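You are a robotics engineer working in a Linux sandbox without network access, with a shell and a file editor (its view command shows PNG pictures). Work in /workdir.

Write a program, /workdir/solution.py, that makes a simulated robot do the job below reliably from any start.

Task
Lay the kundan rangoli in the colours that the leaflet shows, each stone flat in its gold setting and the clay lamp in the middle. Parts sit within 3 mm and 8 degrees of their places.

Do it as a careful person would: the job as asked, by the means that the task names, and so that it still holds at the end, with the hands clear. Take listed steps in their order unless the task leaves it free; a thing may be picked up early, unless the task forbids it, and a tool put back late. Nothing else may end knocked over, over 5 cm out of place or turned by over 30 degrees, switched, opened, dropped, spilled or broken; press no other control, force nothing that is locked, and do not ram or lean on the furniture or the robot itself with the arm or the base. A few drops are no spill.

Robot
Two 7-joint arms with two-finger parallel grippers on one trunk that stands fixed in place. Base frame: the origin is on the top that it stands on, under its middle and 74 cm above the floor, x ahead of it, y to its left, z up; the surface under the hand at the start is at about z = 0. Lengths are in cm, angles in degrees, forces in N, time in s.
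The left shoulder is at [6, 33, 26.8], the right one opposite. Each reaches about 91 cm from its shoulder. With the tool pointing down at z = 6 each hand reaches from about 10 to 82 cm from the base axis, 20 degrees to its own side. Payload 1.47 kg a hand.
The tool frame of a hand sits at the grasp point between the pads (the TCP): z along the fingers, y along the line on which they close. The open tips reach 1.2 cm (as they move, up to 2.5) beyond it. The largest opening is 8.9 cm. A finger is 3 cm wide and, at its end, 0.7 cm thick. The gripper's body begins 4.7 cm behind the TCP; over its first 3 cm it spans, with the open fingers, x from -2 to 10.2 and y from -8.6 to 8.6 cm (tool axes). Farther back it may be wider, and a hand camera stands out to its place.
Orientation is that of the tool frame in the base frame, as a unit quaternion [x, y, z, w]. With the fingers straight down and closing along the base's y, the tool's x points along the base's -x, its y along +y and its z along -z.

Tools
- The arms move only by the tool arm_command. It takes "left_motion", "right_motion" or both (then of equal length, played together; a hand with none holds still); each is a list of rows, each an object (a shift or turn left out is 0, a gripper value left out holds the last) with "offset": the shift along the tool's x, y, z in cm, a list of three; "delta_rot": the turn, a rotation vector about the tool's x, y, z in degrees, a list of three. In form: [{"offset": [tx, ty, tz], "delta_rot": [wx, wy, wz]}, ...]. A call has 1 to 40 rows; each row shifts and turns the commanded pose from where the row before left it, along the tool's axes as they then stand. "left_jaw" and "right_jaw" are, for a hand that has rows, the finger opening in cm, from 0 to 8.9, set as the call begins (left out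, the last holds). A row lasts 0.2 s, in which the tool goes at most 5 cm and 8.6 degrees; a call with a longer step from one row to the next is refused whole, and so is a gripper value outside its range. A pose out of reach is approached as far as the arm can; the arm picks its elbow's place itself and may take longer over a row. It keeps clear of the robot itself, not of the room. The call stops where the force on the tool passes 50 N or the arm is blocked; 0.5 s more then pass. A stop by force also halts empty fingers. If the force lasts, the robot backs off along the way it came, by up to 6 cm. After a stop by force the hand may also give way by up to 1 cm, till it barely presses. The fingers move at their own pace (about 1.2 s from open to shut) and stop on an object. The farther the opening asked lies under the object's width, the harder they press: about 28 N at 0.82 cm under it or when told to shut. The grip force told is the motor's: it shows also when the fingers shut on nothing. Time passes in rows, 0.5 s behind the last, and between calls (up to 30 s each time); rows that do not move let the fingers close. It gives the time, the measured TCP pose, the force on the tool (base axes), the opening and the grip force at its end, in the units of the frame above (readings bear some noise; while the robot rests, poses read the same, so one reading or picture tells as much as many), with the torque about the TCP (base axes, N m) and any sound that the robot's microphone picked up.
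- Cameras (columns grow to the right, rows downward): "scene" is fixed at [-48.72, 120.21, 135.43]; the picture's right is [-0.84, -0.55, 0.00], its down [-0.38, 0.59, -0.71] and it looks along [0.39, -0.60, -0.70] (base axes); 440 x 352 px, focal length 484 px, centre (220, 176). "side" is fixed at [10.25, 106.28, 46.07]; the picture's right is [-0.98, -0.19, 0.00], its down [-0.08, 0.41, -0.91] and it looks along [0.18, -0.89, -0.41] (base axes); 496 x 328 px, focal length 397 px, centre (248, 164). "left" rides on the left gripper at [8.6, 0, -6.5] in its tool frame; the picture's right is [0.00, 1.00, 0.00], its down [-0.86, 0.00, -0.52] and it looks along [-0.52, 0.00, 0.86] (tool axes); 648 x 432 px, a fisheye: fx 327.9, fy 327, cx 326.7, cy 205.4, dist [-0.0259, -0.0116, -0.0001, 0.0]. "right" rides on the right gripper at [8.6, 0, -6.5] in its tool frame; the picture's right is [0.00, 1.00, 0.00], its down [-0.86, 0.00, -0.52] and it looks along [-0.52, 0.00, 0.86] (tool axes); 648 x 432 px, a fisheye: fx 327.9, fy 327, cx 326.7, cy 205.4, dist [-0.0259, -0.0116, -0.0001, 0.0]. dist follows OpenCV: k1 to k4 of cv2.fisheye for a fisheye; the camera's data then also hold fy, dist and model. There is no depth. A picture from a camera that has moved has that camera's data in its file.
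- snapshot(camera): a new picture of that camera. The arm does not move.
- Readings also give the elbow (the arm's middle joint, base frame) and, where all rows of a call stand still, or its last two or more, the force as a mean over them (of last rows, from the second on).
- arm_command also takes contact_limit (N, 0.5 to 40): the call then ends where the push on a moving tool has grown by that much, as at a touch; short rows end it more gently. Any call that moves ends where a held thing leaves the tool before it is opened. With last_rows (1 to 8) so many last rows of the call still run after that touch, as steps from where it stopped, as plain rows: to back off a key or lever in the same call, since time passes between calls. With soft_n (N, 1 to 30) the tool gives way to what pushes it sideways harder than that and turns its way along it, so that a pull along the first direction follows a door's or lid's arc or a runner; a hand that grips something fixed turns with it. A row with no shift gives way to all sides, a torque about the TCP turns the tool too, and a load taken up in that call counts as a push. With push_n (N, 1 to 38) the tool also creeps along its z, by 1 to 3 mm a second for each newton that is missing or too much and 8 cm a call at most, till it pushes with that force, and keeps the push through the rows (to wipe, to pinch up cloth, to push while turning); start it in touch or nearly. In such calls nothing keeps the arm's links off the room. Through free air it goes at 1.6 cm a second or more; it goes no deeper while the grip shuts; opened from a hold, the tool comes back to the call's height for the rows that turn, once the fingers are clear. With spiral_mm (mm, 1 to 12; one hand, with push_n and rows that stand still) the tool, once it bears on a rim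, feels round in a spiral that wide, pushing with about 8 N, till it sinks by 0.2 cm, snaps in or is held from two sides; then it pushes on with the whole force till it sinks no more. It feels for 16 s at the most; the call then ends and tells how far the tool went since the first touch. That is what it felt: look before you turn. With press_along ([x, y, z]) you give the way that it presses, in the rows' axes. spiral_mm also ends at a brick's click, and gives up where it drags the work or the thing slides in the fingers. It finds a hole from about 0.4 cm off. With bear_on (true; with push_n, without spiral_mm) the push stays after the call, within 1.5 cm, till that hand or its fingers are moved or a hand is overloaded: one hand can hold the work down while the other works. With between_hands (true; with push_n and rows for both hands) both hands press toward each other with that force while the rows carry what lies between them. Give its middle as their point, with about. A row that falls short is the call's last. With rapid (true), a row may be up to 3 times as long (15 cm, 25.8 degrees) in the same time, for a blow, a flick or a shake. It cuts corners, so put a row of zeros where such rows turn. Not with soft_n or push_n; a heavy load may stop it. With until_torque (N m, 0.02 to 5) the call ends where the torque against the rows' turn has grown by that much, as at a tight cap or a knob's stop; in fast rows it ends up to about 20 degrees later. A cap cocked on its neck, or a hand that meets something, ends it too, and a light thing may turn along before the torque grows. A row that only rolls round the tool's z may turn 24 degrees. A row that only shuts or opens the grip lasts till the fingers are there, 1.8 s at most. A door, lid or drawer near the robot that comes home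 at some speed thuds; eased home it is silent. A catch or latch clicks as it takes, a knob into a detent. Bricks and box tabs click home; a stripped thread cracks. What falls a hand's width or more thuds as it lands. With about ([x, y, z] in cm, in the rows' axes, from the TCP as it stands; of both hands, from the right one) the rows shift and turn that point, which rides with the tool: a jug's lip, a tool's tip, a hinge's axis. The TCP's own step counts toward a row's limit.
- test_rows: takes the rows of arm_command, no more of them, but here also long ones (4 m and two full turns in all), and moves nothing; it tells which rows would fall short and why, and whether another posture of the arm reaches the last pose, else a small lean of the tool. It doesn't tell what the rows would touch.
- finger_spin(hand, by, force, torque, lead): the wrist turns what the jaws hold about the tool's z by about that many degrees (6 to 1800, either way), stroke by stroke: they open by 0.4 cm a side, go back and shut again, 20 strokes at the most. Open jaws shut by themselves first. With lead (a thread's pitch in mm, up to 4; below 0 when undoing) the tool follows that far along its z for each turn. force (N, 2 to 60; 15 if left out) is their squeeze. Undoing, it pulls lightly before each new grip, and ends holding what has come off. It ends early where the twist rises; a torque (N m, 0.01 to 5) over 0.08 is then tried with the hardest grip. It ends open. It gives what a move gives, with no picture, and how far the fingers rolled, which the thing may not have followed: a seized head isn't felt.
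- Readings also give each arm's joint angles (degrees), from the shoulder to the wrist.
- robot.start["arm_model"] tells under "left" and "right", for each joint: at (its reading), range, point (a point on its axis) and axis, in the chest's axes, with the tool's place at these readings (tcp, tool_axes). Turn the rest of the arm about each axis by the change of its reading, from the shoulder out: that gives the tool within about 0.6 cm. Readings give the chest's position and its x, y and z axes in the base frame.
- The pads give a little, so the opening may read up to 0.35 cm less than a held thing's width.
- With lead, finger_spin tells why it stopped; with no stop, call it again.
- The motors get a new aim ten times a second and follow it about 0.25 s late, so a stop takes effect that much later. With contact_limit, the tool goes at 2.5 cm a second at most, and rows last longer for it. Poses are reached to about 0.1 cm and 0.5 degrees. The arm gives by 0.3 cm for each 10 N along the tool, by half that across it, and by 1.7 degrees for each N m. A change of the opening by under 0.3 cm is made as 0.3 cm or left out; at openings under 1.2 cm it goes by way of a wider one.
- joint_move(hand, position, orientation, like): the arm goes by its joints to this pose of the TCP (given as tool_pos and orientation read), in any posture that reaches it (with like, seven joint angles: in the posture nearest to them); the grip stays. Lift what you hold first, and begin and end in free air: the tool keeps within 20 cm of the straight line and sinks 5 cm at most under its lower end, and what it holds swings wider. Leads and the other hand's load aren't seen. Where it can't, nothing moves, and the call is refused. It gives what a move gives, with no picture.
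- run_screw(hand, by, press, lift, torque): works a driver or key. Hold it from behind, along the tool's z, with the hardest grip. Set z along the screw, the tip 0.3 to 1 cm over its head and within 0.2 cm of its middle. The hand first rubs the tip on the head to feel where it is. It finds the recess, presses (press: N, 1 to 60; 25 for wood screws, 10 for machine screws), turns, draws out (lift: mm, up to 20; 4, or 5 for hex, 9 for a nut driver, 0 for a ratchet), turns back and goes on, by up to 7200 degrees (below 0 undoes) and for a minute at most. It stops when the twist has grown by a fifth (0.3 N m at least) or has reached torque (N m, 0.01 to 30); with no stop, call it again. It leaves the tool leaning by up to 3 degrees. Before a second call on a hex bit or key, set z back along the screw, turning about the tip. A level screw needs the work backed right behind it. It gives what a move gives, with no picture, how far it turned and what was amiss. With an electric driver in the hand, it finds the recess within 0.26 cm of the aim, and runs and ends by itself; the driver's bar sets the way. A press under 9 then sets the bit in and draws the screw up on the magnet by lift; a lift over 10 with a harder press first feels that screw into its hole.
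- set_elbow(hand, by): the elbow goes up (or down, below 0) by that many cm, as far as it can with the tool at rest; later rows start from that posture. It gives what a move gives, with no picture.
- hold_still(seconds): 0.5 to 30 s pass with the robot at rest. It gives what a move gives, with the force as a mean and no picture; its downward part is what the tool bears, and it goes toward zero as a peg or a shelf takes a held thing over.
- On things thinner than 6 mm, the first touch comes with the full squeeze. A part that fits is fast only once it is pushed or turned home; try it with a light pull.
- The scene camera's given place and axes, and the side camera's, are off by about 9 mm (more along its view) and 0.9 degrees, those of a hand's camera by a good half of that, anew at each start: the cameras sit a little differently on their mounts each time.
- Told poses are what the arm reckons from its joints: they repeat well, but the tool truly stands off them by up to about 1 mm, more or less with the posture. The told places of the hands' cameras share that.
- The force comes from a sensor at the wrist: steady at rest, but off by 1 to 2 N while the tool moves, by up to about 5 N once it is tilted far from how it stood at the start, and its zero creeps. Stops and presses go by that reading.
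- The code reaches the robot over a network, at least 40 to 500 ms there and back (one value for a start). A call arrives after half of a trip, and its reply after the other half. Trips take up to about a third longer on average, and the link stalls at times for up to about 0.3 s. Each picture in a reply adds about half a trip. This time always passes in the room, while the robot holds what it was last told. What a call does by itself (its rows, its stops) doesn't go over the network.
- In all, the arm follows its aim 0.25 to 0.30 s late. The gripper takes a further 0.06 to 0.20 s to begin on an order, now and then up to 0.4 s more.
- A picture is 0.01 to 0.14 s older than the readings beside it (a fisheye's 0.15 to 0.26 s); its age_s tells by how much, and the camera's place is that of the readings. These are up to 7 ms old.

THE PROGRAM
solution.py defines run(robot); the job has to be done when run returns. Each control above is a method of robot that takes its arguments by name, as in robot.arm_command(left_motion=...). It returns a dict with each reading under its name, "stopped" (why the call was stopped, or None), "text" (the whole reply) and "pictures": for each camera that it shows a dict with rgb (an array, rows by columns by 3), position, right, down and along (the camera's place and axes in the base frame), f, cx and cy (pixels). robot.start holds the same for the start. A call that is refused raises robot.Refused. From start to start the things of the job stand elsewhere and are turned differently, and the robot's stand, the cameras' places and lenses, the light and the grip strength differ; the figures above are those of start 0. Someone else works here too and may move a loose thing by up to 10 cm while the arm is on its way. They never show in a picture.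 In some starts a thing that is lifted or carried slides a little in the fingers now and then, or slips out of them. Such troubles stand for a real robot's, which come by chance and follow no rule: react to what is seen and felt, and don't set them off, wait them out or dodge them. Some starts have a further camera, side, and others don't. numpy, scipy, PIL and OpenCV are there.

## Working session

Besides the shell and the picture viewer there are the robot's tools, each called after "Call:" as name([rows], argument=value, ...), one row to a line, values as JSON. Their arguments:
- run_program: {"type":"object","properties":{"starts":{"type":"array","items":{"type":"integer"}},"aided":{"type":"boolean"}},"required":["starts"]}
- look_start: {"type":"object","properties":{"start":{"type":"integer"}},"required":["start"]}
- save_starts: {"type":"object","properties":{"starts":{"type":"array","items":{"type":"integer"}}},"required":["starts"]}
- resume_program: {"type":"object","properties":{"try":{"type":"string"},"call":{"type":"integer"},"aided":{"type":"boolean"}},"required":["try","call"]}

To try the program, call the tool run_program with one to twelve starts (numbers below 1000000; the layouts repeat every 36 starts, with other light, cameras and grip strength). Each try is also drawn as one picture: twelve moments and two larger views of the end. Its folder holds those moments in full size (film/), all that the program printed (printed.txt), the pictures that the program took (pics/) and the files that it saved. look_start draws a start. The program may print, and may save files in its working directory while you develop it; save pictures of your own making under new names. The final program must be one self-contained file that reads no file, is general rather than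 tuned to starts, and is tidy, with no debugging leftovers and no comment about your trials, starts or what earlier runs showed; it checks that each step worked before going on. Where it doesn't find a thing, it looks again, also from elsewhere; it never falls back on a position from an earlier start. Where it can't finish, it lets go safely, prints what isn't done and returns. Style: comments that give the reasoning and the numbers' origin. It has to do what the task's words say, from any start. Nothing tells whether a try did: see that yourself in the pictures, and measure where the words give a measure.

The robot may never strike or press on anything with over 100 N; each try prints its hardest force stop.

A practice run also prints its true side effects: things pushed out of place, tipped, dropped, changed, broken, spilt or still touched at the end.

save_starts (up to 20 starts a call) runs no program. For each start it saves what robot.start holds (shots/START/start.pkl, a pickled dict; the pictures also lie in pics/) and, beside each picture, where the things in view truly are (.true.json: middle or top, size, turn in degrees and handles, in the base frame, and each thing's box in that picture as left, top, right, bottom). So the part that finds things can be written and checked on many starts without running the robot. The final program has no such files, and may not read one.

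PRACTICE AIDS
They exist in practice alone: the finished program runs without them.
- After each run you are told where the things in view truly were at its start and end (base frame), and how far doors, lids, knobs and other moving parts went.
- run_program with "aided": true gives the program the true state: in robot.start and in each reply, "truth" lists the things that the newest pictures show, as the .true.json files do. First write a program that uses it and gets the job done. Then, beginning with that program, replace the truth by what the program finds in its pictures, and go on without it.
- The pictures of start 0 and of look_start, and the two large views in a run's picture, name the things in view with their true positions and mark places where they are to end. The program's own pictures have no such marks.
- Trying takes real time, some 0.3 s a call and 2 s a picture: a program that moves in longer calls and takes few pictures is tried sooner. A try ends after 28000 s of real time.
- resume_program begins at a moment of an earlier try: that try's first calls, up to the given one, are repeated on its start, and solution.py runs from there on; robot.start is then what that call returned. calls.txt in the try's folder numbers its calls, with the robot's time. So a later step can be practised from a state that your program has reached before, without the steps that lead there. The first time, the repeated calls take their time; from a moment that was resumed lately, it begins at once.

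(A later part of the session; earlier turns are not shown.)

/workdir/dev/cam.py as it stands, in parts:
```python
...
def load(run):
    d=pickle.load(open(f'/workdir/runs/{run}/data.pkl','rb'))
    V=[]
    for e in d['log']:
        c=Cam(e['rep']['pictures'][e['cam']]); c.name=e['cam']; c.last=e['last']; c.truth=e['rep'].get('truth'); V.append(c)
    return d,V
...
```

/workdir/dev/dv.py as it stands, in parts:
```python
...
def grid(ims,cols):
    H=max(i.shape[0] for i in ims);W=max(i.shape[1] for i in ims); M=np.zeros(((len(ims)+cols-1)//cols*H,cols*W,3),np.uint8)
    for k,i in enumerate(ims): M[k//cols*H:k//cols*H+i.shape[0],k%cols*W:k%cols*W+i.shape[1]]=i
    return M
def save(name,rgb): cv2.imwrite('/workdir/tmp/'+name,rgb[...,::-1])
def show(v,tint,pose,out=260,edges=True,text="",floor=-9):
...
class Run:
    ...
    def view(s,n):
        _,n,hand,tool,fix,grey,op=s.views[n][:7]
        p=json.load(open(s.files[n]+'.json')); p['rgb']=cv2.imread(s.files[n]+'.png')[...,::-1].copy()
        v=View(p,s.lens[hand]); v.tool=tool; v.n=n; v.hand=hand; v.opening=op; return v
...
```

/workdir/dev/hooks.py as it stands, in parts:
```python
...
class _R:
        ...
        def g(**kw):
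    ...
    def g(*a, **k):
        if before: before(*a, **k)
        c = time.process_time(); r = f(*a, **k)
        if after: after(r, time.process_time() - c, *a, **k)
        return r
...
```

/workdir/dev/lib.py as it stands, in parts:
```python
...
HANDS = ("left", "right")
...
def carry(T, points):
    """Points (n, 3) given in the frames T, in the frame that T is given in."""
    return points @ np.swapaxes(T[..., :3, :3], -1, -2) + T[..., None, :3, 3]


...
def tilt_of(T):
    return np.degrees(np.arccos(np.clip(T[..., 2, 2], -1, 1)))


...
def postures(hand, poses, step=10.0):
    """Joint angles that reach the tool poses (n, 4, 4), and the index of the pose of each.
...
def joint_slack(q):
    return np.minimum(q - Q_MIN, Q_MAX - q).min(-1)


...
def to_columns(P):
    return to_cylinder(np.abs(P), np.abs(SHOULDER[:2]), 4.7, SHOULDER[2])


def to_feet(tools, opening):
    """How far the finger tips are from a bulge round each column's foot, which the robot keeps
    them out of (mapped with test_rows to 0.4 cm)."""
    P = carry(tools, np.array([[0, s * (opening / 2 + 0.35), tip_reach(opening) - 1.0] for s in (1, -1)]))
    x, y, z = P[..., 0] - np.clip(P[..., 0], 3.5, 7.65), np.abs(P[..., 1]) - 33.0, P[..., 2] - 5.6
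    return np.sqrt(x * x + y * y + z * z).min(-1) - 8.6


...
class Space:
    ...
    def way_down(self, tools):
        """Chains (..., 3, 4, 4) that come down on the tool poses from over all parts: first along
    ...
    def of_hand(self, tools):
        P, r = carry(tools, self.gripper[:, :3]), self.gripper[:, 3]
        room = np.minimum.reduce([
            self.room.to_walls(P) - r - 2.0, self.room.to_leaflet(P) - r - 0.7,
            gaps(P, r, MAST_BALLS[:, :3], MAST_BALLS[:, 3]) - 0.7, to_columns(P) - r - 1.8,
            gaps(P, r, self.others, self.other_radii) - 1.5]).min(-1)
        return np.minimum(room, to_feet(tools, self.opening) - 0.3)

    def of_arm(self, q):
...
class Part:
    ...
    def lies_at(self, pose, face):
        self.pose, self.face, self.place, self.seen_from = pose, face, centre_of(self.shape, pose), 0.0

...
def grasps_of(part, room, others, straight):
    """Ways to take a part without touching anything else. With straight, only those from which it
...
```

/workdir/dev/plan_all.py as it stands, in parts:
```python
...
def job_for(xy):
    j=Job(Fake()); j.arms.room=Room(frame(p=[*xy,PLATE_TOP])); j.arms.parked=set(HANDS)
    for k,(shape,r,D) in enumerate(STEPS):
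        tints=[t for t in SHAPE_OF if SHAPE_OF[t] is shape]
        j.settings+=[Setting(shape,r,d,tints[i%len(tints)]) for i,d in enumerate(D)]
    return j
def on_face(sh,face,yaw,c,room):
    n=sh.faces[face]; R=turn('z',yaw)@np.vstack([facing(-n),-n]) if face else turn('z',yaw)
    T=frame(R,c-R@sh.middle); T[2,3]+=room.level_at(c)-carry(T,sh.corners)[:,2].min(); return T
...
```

View /workdir/tmp/a.png

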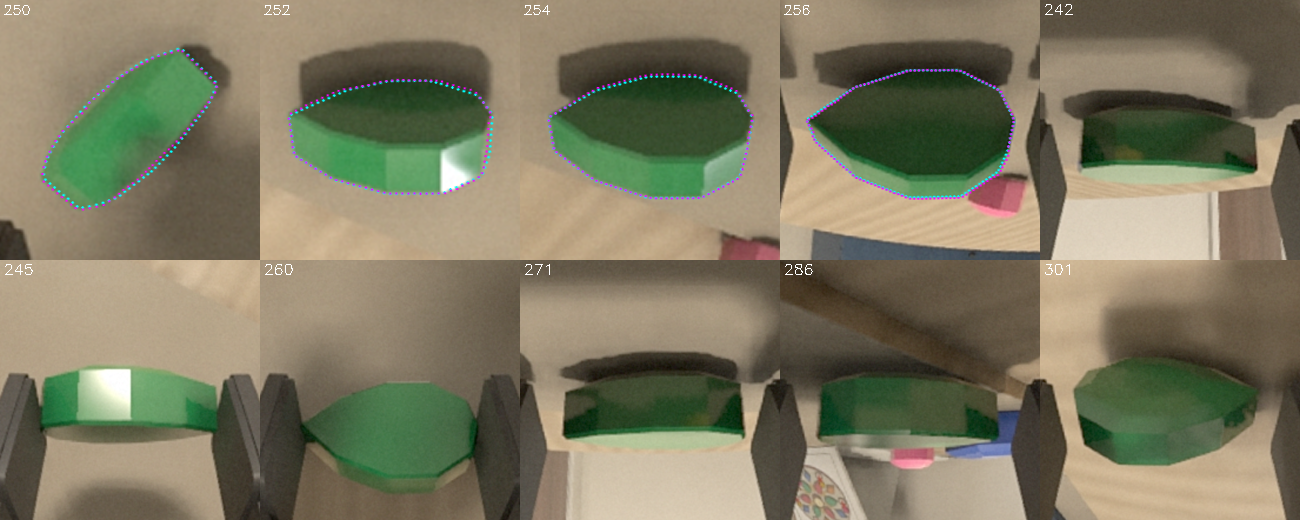

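```bash
cd /workdir && awk -F'[][ ]+' '$2>=497 && $2<=520' runs/023_start56/log.txt | cut -c1-170 | grep -v refit; tail -1 runs/023_start56/log.txt; cd dev; python - <<'EOF'
from dv import *
R=Run('023_start37')
ims=[]
for e in [e for e in R.log if e[0]=='lying' and e[3]=='clay'][:3]:
    for n in e[2]: ims.append(show(R.view(n),'clay',e[5][0],text='%d %.2f'%(n,e[5][2])))
a=grid(ims,6)
b=grid([cv2.resize(R.view(n).picture['rgb'],None,fx=.8,fy=.8) for n in (57,59,63)],3)
save('a.png',grid([a,b],1))
EOF
```

```text
[ 497  989]     arm_command left at [23.73  3.25 10.08] w 3.48 F [-0.2, 0.5, -0.2]   
[ 498  989]   plate 498 [-0.03 -0.03 -0.01]
[ 498  989]   seated 498 yellow octagon 150 off [0.02 0.01 0.  ] turn 0.4 score 0.80 TRUE d=[ 0.07 -0.01  0.06] yaw 105.0 tilt 0
[ 498  989] == handle pink octagon [ 7.44 25.06  1.  ] setbacks 0 seen 7 True
[ 502 1000]   lying pink [500, 502] [ 7.47 24.72  1.  ] tilt 0.0 yaw 58.3 face 0 score 0.79 props 0 cpu 0.2 
[ 502 1000]   grasp NONE
[ 502 1000]   PUSH pink octagon [ 7.47 24.72  1.  ]
[ 503 1011]     arm_command left at [ 0.61 12.65 13.84] w 0.21 F [0.4, 0.3, -0.4]   
[ 506 1022]     arm_command left at [ 5.   22.76  3.6 ] w 0.21 F [1.2, -0.2, -0.5]   
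[ 507 1023]     arm_command left at [ 5.03 22.73  3.19] w 0.21 F [1.2, 0.0, -0.3]   
[ 508 1027]     arm_command left at [ 9.8  24.04  3.13] w 0.21 F [1.1, -0.2, -0.4]   
[ 508 1027]   pushed True [12.28 25.99  0.95] cpu 5.0
[ 508 1027] == handle pink octagon [12.28 25.99  0.95] setbacks 1 seen 9 True
[ 513 1037]   lying pink [511, 513] [11.06 26.78  1.02] tilt 0.0 yaw 14.7 face 0 score 0.83 props 0 cpu 0.2 
[ 513 1037]   grasp NONE
[ 513 1037]   PUSH pink octagon [11.06 26.78  1.02]
[ 514 1047]     arm_command left at [23.86 22.05 12.44] w 0.21 F [0.9, 0.2, -0.4]   
[ 517 1062]     arm_command left at [ 9.79 23.3   3.41] w 0.21 F [1.7, -0.2, -0.7]   
[ 518 1063]     arm_command left at [ 9.69 23.41  2.95] w 0.21 F [1.9, 0.0, -0.9]   
[ 519 1067]     arm_command left at [14.1  25.92  2.98] w 0.21 F [1.7, 0.0, -0.6]   
[ 519 1067]   pushed True [15.43 29.33  1.02] cpu 4.9
[ 519 1067] == handle yellow octagon [ 38.6  -31.54   1.88] setbacks 0 seen 18 True
[ 599 1281] END laid 18 loose [('pink', array([12.88, 29.19,  0.99]))]
```

View /workdir/tmp/a.png

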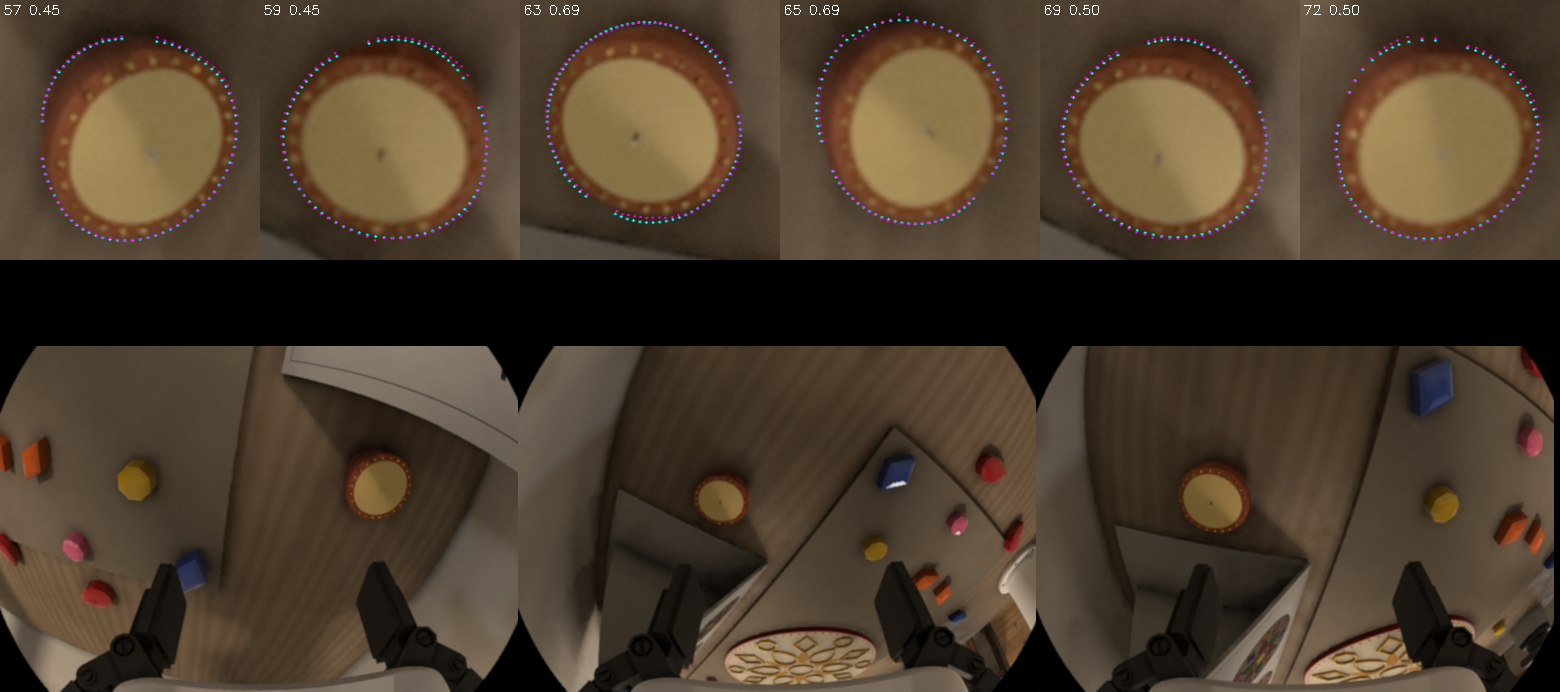

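```bash
cd /workdir && grep -E "part pink|gone pink" runs/023_start56/log.txt | head; python - <<'EOF'
import glob,re,numpy as np
seen={}
for f in sorted(glob.glob('runs/0[12]*_start*/log.txt')):
    s=int(f.split('start')[1].split('/')[0])%36
    P=[(m[1],np.array(m[2].split(),float)) for m in re.finditer(r'\]   part (\w+) \[(.*?)\]',open(f).read())]
    if P: seen[s]=P
print(sorted(set(range(36))-set(seen)))
out=[(np.linalg.norm(np.abs(p[:2])-[6,33]).round(1),s,t,p[:2]) for s,P in seen.items() for t,p in P]
for o in sorted(out,key=lambda o:o[0])[:12]: print(o)
EOF
```

```text
[  44   93]   part pink [23.59 19.81  1.9 ] 5 33
[  44   93]   part pink [ 7.24 24.88  1.  ] 4 36
[  44   93]   part pink [ 20.78 -48.18   1.  ] 4 33
[22, 25, 26, 30, 32, 35]
(np.float64(8.2), 20, 'pink', array([ 7.24, 24.88]))
(np.float64(8.9), 24, 'pink', array([12.05, 26.45]))
(np.float64(8.9), 24, 'pink', array([  6.67, -41.83]))
(np.float64(8.9), 27, 'orange', array([  8.17, -41.67]))
(np.float64(9.4), 28, 'orange', array([ 15.36, -32.7 ]))
(np.float64(10.0), 6, 'pink', array([ 14.55, -27.85]))
(np.float64(10.3), 29, 'green', array([14.7 , 38.56]))
(np.float64(10.4), 23, 'pink', array([  9.75, -42.75]))
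(np.float64(10.5), 21, 'orange', array([16.46, 32.16]))
(np.float64(10.6), 28, 'yellow', array([  8.49, -22.66]))
(np.float64(10.6), 8, 'red', array([13.03, 25.12]))
(np.float64(10.9), 23, 'orange', array([ 16.81, -31.34]))
```

```bash
cd /workdir/dev && cat > grasp_diag.py <<'EOF'
from plan_all import *
def diag(xy,tint,c,yaw,face=0):
    j=job_for(np.array(xy)); p=Part(tint,np.array(c),0); p.lies_at(on_face(p.shape,face,yaw,p.place,j.room),face); j.parts.append(p); a=j.arms
    G=grasps_of(p,j.room,[],False); print(len(G),'grasps')
    rows=[]
    for op in set(g.opening for g in G):
        gs=[g for g in G if g.opening==op]; T=np.array([g.tool for g in gs])
        for hand in HANDS:
            space=a.space(hand,op); ch=space.way_down(T)
            P,r=carry(ch,space.gripper[:,:3]),space.gripper[:,3]
            col=(to_columns(P)-r-1.8).min((-1,-2)); feet=to_feet(ch,op).min(-1)-.3; oh=space.of_hand(ch).min(-1)
            for k in np.argsort(-oh)[:12]:
                q,ix=postures(hand,ch[k:k+1,2],8); f=np.minimum(space.of_arm(q)+0*oh[k],joint_slack(q)-5).max() if len(q) else -99
                rows.append((min(oh[k],f),hand,op,col[k],feet[k],f,180-tilt_of(T[k]),T[k,:3,3],T[k,:3,0],T[k,:3,1],gs[k].cost))
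    for r in sorted(rows,key=lambda r:-r[0])[:8]: print('%.2f %s open %.1f col %.2f feet %.2f arm %.2f tilt %.0f'%r[:7],*r[7:10],'%.0f'%r[10])
if __name__=='__main__':
    diag((34.5,-3),'pink',(7.47,24.72,1),58.3)
EOF
python grasp_diag.py; sed -n 268,285p ../src/p8_job.py; ls
```

```text
259 grasps
-0.63 right open 3.9 col 0.61 feet 0.30 arm -0.63 tilt 24 [ 8.49 23.64  3.46] [-0.16 -0.99  0.  ] [-0.9   0.15  0.41] 123
-0.64 left open 3.6 col -0.55 feet -0.50 arm -0.64 tilt 40 [ 7.35 23.98  3.11] [-0.12 -0.76 -0.64] [-0.99  0.16  0.  ] 31
-0.88 left open 3.8 col -0.47 feet -0.64 arm -0.88 tilt 34 [ 7.93 23.98  3.52] [-0.24 -0.82 -0.52] [-0.97  0.16  0.21] 77
-0.89 left open 3.6 col -0.34 feet -0.89 arm -0.72 tilt 56 [ 8.26 23.62  2.82] [-0.33  0.45  0.83] [0.81 0.58 0.  ] 34
-1.02 left open 3.6 col -0.34 feet -0.35 arm -1.02 tilt 48 [ 7.3  23.67  2.99] [0.11 0.66 0.74] [ 0.99 -0.16  0.  ] 32
-1.04 right open 3.6 col 0.25 feet 0.31 arm -1.04 tilt 32 [ 7.24 23.31  3.1 ] [-0.14 -0.84 -0.53] [-0.99  0.16  0.  ] 59
-1.08 left open 3.6 col 0.25 feet 0.31 arm -1.08 tilt 32 [ 7.24 23.31  3.1 ] [-0.14 -0.84 -0.53] [-0.99  0.16  0.  ] 59
-1.14 left open 3.6 col 0.01 feet -0.41 arm -1.14 tilt 32 [ 8.3  23.56  3.1 ] [ 0.5  -0.69 -0.53] [-0.81 -0.58  0.  ] 59

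    def reach_grasp(self, hand, part, grasps, straight):
        """The best of some grasps with one opening for this hand, as (cost, *plan), or None."""
        while grasps:
            space = self.arms.space(hand, grasps[0].opening)
            chains = space.way_down(np.array([grasp.tool for grasp in grasps]))
            # After a setback, the next grasp is a different one.
            costs = np.array([grasp.cost + 150 * sum(angle_of(inverse(tool) @ grasp.tool) < 12 for tool in part.failed)
                              for grasp in grasps]) + self.arms.rng.random(len(grasps)) * 15 * part.setbacks
            best = self.arms.posture_for(hand, chains, costs, space)
            if best is None:
                return None
            grasp = grasps.pop(best[1])
            if not straight or self.plan_placing(hand, part, grasp.grip, in_hand(part, grasp), best[2]):
                return best[0], hand, grasp, best[2], straight
        return None

    def take(self, part, views, hand, grasp, posture):
c1.py
c2.py
c3.py
calib.py
cam.py
caps.py
dv.py
e1.py
e2.py
e3.py
e4.py
ed.py
grasp_diag.py
h1.py
h2.py
h3.py
h4.py
h5.py
hooks.py
j1.py
j2.py
j3.py
j4.py
j5.py
k1.py
k2.py
k3.py
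k4.py
k5.py
k6.py
k7.py
k8.py
kin.py
l1.py
lib.py
m1.py
m10.py
m11.py
m2.py
m3.py
m4.py
m5.py
m6.py
m7.py
m8.py
m9.py
mc_moved.py
ov.py
ov2.py
plan_all.py
plates.py
probe2.py
probe_common.py
probe_push.py
push_diag.py
push_diag2.py
push_test.py
s1.py
s2.py
s3.py
s4.py
s5.py
sb.sh
st.py
t1.py
t2.py
t3.py
t4.py
t5.py
t6.py
t7.py
u1.py
u2.py
u3.py
v1.py
why.py
```

```bash
cd /workdir && cat dev/probe2.py | head -50; ls runs/017_start29; head -c 1500 runs/017_start29/printed.txt
```

```text
import time,pickle
class Bot:
    def __init__(s,robot,room):
        s.r=robot; s.last=robot.start; s.log=[]; s.room=room; s.rng=np.random.default_rng(0); s.cmd={h:s.pose(h) for h in HANDS}
    def pose(s,h): return frame(Rotation.from_quat(s.last[h+'_orientation']).as_matrix(),s.last[h+'_tool_pos'])
    def q(s,h): return np.array(s.last[h+'_joint angles'])
    def space(s,h): return Space(s.room,h,s.q('left' if h=='right' else 'right'),s.last[h+'_grip_width'])
    def note(s,rep):
        s.last=rep
        for l in rep['text'].split('\n'):
            if 'leant' in l or 'stopped' in l: print('   !!',l)
    def travel(s,h,T):
        sp=s.space(h); Q,_=postures(h,T[None],4); c=sp.of_arm(Q); ok=c>0
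        if not ok.any(): print('no posture',T[:3,3],c.max() if len(c) else None); return False
        Q=Q[ok]; q=Q[np.argmin(awkwardness(Q)+0.2*effort(s.q(h),Q)+3*np.maximum(3-c[ok],0))]
        return s.travel_q(h,q)
    def travel_q(s,h,q):
        t=time.time(); path=s.space(h).route(s.q(h),q,s.rng)
        if path is None: print('no route'); return False
        for p in path:
            T=tool_pose(h,p); c0=s.last['clock']; dq=np.abs(p-s.q(h)).max()
            try: s.note(s.r.joint_move(hand=h,position=T[:3,3].tolist(),orientation=Rotation.from_matrix(T[:3,:3]).as_quat().tolist(),like=p.tolist()))
            except s.r.Refused as e: print('refused',e,np.round(p)); return False
            s.cmd[h]=T
            print('jm',h,np.round(T[:3,3],1),len(path),'dq %.0f'%dq,'dt %.1f'%(s.last['clock']-c0),'qerr %.1f'%np.abs(s.q(h)-p).max(),'perr',np.round(s.pose(h)[:3,3]-T[:3,3],2),'%.2f'%angle_of(inverse(T)@s.pose(h)),'real %.1f'%(time.time()-t))
        return True
    def rows(s,A,B,step=4.0,ang=8.0):
        rv=Rotation.from_matrix(A[:3,:3].T@B[:3,:3]).as_rotvec(degrees=True); d=B[:3,3]-A[:3,3]
        n=int(max(1,np.ceil(np.linalg.norm(d)/step),np.ceil(np.linalg.norm(rv)/ang))); out=[];R=A[:3,:3]
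        for i in range(n):
            out.append({'offset':(R.T@d/n).tolist(),'delta_rot':(rv/n).tolist()}); R=R@Rotation.from_rotvec(rv/n,degrees=True).as_matrix()
        return out
    def line(s,h,T,jaw=None,step=4.0,still=0,**kw):
        if jaw is not None: kw[h+'_jaw']=jaw
        s.note(s.r.arm_command(**{h+'_motion':s.rows(s.cmd[h],T,step)+[{'offset':[0,0,0]}]*still},**kw))
        s.cmd[h]=T if s.last['stopped'] is None else s.pose(h)
        print('line',h,np.round(T[:3,3],2),'perr',np.round(s.pose(h)[:3,3]-T[:3,3],2),'%.2f'%angle_of(inverse(T)@s.pose(h)),s.last[h+'_grip_width'],s.last[h+'_wrist_force'],s.last['stopped'])
    def snap(s,c,tag='',wait=0.5):
        if wait: s.note(s.r.hold_still(seconds=wait))
        rep=s.r.snapshot(camera=c)
        s.log.append({'cam':c,'tag':tag,'rep':dict(rep),'last':{k:v for k,v in s.last.items() if k!='pictures'}})
    def save(s): pickle.dump({'start':s.r.start,'log':s.log},open('data.pkl','wb'))
def aimed(target,dist,yaw,pitch,off=0):
    T=pointing_down([0,0,0],yaw,pitch); a=np.radians(31.2+off)
    return shifted(T,np.array(target)-T[:3,:3]@(np.array([8.6,0,-6.5])+dist*np.array([-np.sin(a),0,np.cos(a)])))
calls.txt
film
film.png
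pics
printed.txt
selfc2.pkl
solution.py
-110 0 none
-110 1 none
555 268.00191140174866
```

```bash
cd /workdir && tail -48 runs/017_start29/solution.py; python - <<'EOF'
import pickle
d=pickle.load(open('/workdir/runs/017_start29/selfc2.pkl','rb')); print(type(d),len(d)); print([str(x)[:400] for x in d[0]])
EOF
```

```text
        for hand in (self.hand, other_than(self.hand)):
            arms.park(hand)


def run(robot):
    job = Job(robot)
    for stage in (job.work, job.finish):
        try:
            stage()
        except Setback as setback:
            print("Not done:", setback)
    for setting in job.unfilled():
        print(f"Not done: the {setting.tint} {setting.shape.name} at {setting.direction} degrees")

def run(robot):
    import pickle, re
    arms = Arms(robot); out = []
    arms.room = Room(frame(p=[34.5, -3, PLATE_TOP]))
    arms.line("left", pointing_down([28, arms.tool("left")[1, 3], 34], 0, 15))
    col = np.array([6, 33.0, 0]); t0 = time.time()
    def row(A, B):
        D = inverse(A) @ B
        return {"offset": D[:3, 3].tolist(), "delta_rot": Rotation.from_matrix(D[:3, :3]).as_rotvec(degrees=True).tolist()}
    for a, opening in [(x, 4.4) for x in (-110, -90, -60, -45, -30, -15, 0, 15, 30, 45, 60, 90, 120)] + [(30, 2.0), (30, 8.9), (0, 8.9)]:
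      for inboard in (0, 1):
        d = turn('z', a)[:, 0]
        T = pointing_down(col + 20 * d + [0, 0, 14], a + (0 if inboard else 180), 32 if inboard else -16)
        space = arms.space('left', opening)
        G = T.copy(); G[:3, 3] = col + 15 * d + [0, 0, 4]
        best = arms.posture_for('left', np.array([[T, G]]), np.zeros(1), space)
        if not best: print(a, inboard, 'none'); continue
        try:
            arms.travel('left', best[2])
            if abs(arms.opening('left') - opening) > 0.3: arms.command('left', [STILL] * 8, opening)
        except Setback as s:
            print(s); continue
        T = arms.tool('left'); q = arms.joints('left')
        if inboard: cases = [(p, y, 0, z) for p in (32, 56) for y in (0, 40, -40) for z in (3, 8)]
        else: cases = [(p, y, 0, z) for p in (-40, -28, -16) for y in (0, 35, -35) for z in (3, 7)] + [(-40, 0, 0, 12), (0, 90, 0, 3), (0, -90, 0, 3), (0, 90, 24, 3), (0, -90, -24, 3), (0, 90, -24, 3), (0, -90, 24, 3)]
        for pitch, y, roll, z in cases:
            A = pointing_down(col + 19.5 * d + [0, 0, z], a + y + (0 if inboard else 180), pitch) @ frame(turn('x', roll))
            step = (A[:3, :3].T @ (-d * 0.33)).tolist()
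            rows = [row(T, A)] + [{"offset": step}] * 39
            try: text = robot.test_rows(left_motion=rows)['text']
            except robot.Refused as e: print(e); continue
            m = re.search(r'\(row (\d+): ([^;]*); short by ([\d.]+) cm', text)
            out.append(dict(a=a, opening=opening, inboard=inboard, pitch=pitch, y=y, roll=roll, z=z, T=T, q=q, A=A, text=text, m=m and m.groups()))
    pickle.dump(out, open('selfc2.pkl', 'wb')); print(len(out), time.time() - t0)
<class 'list'> 555
['a', 'opening', 'inboard', 'pitch', 'y', 'roll', 'z', 'T', 'q', 'A', 'text', 'm']
```

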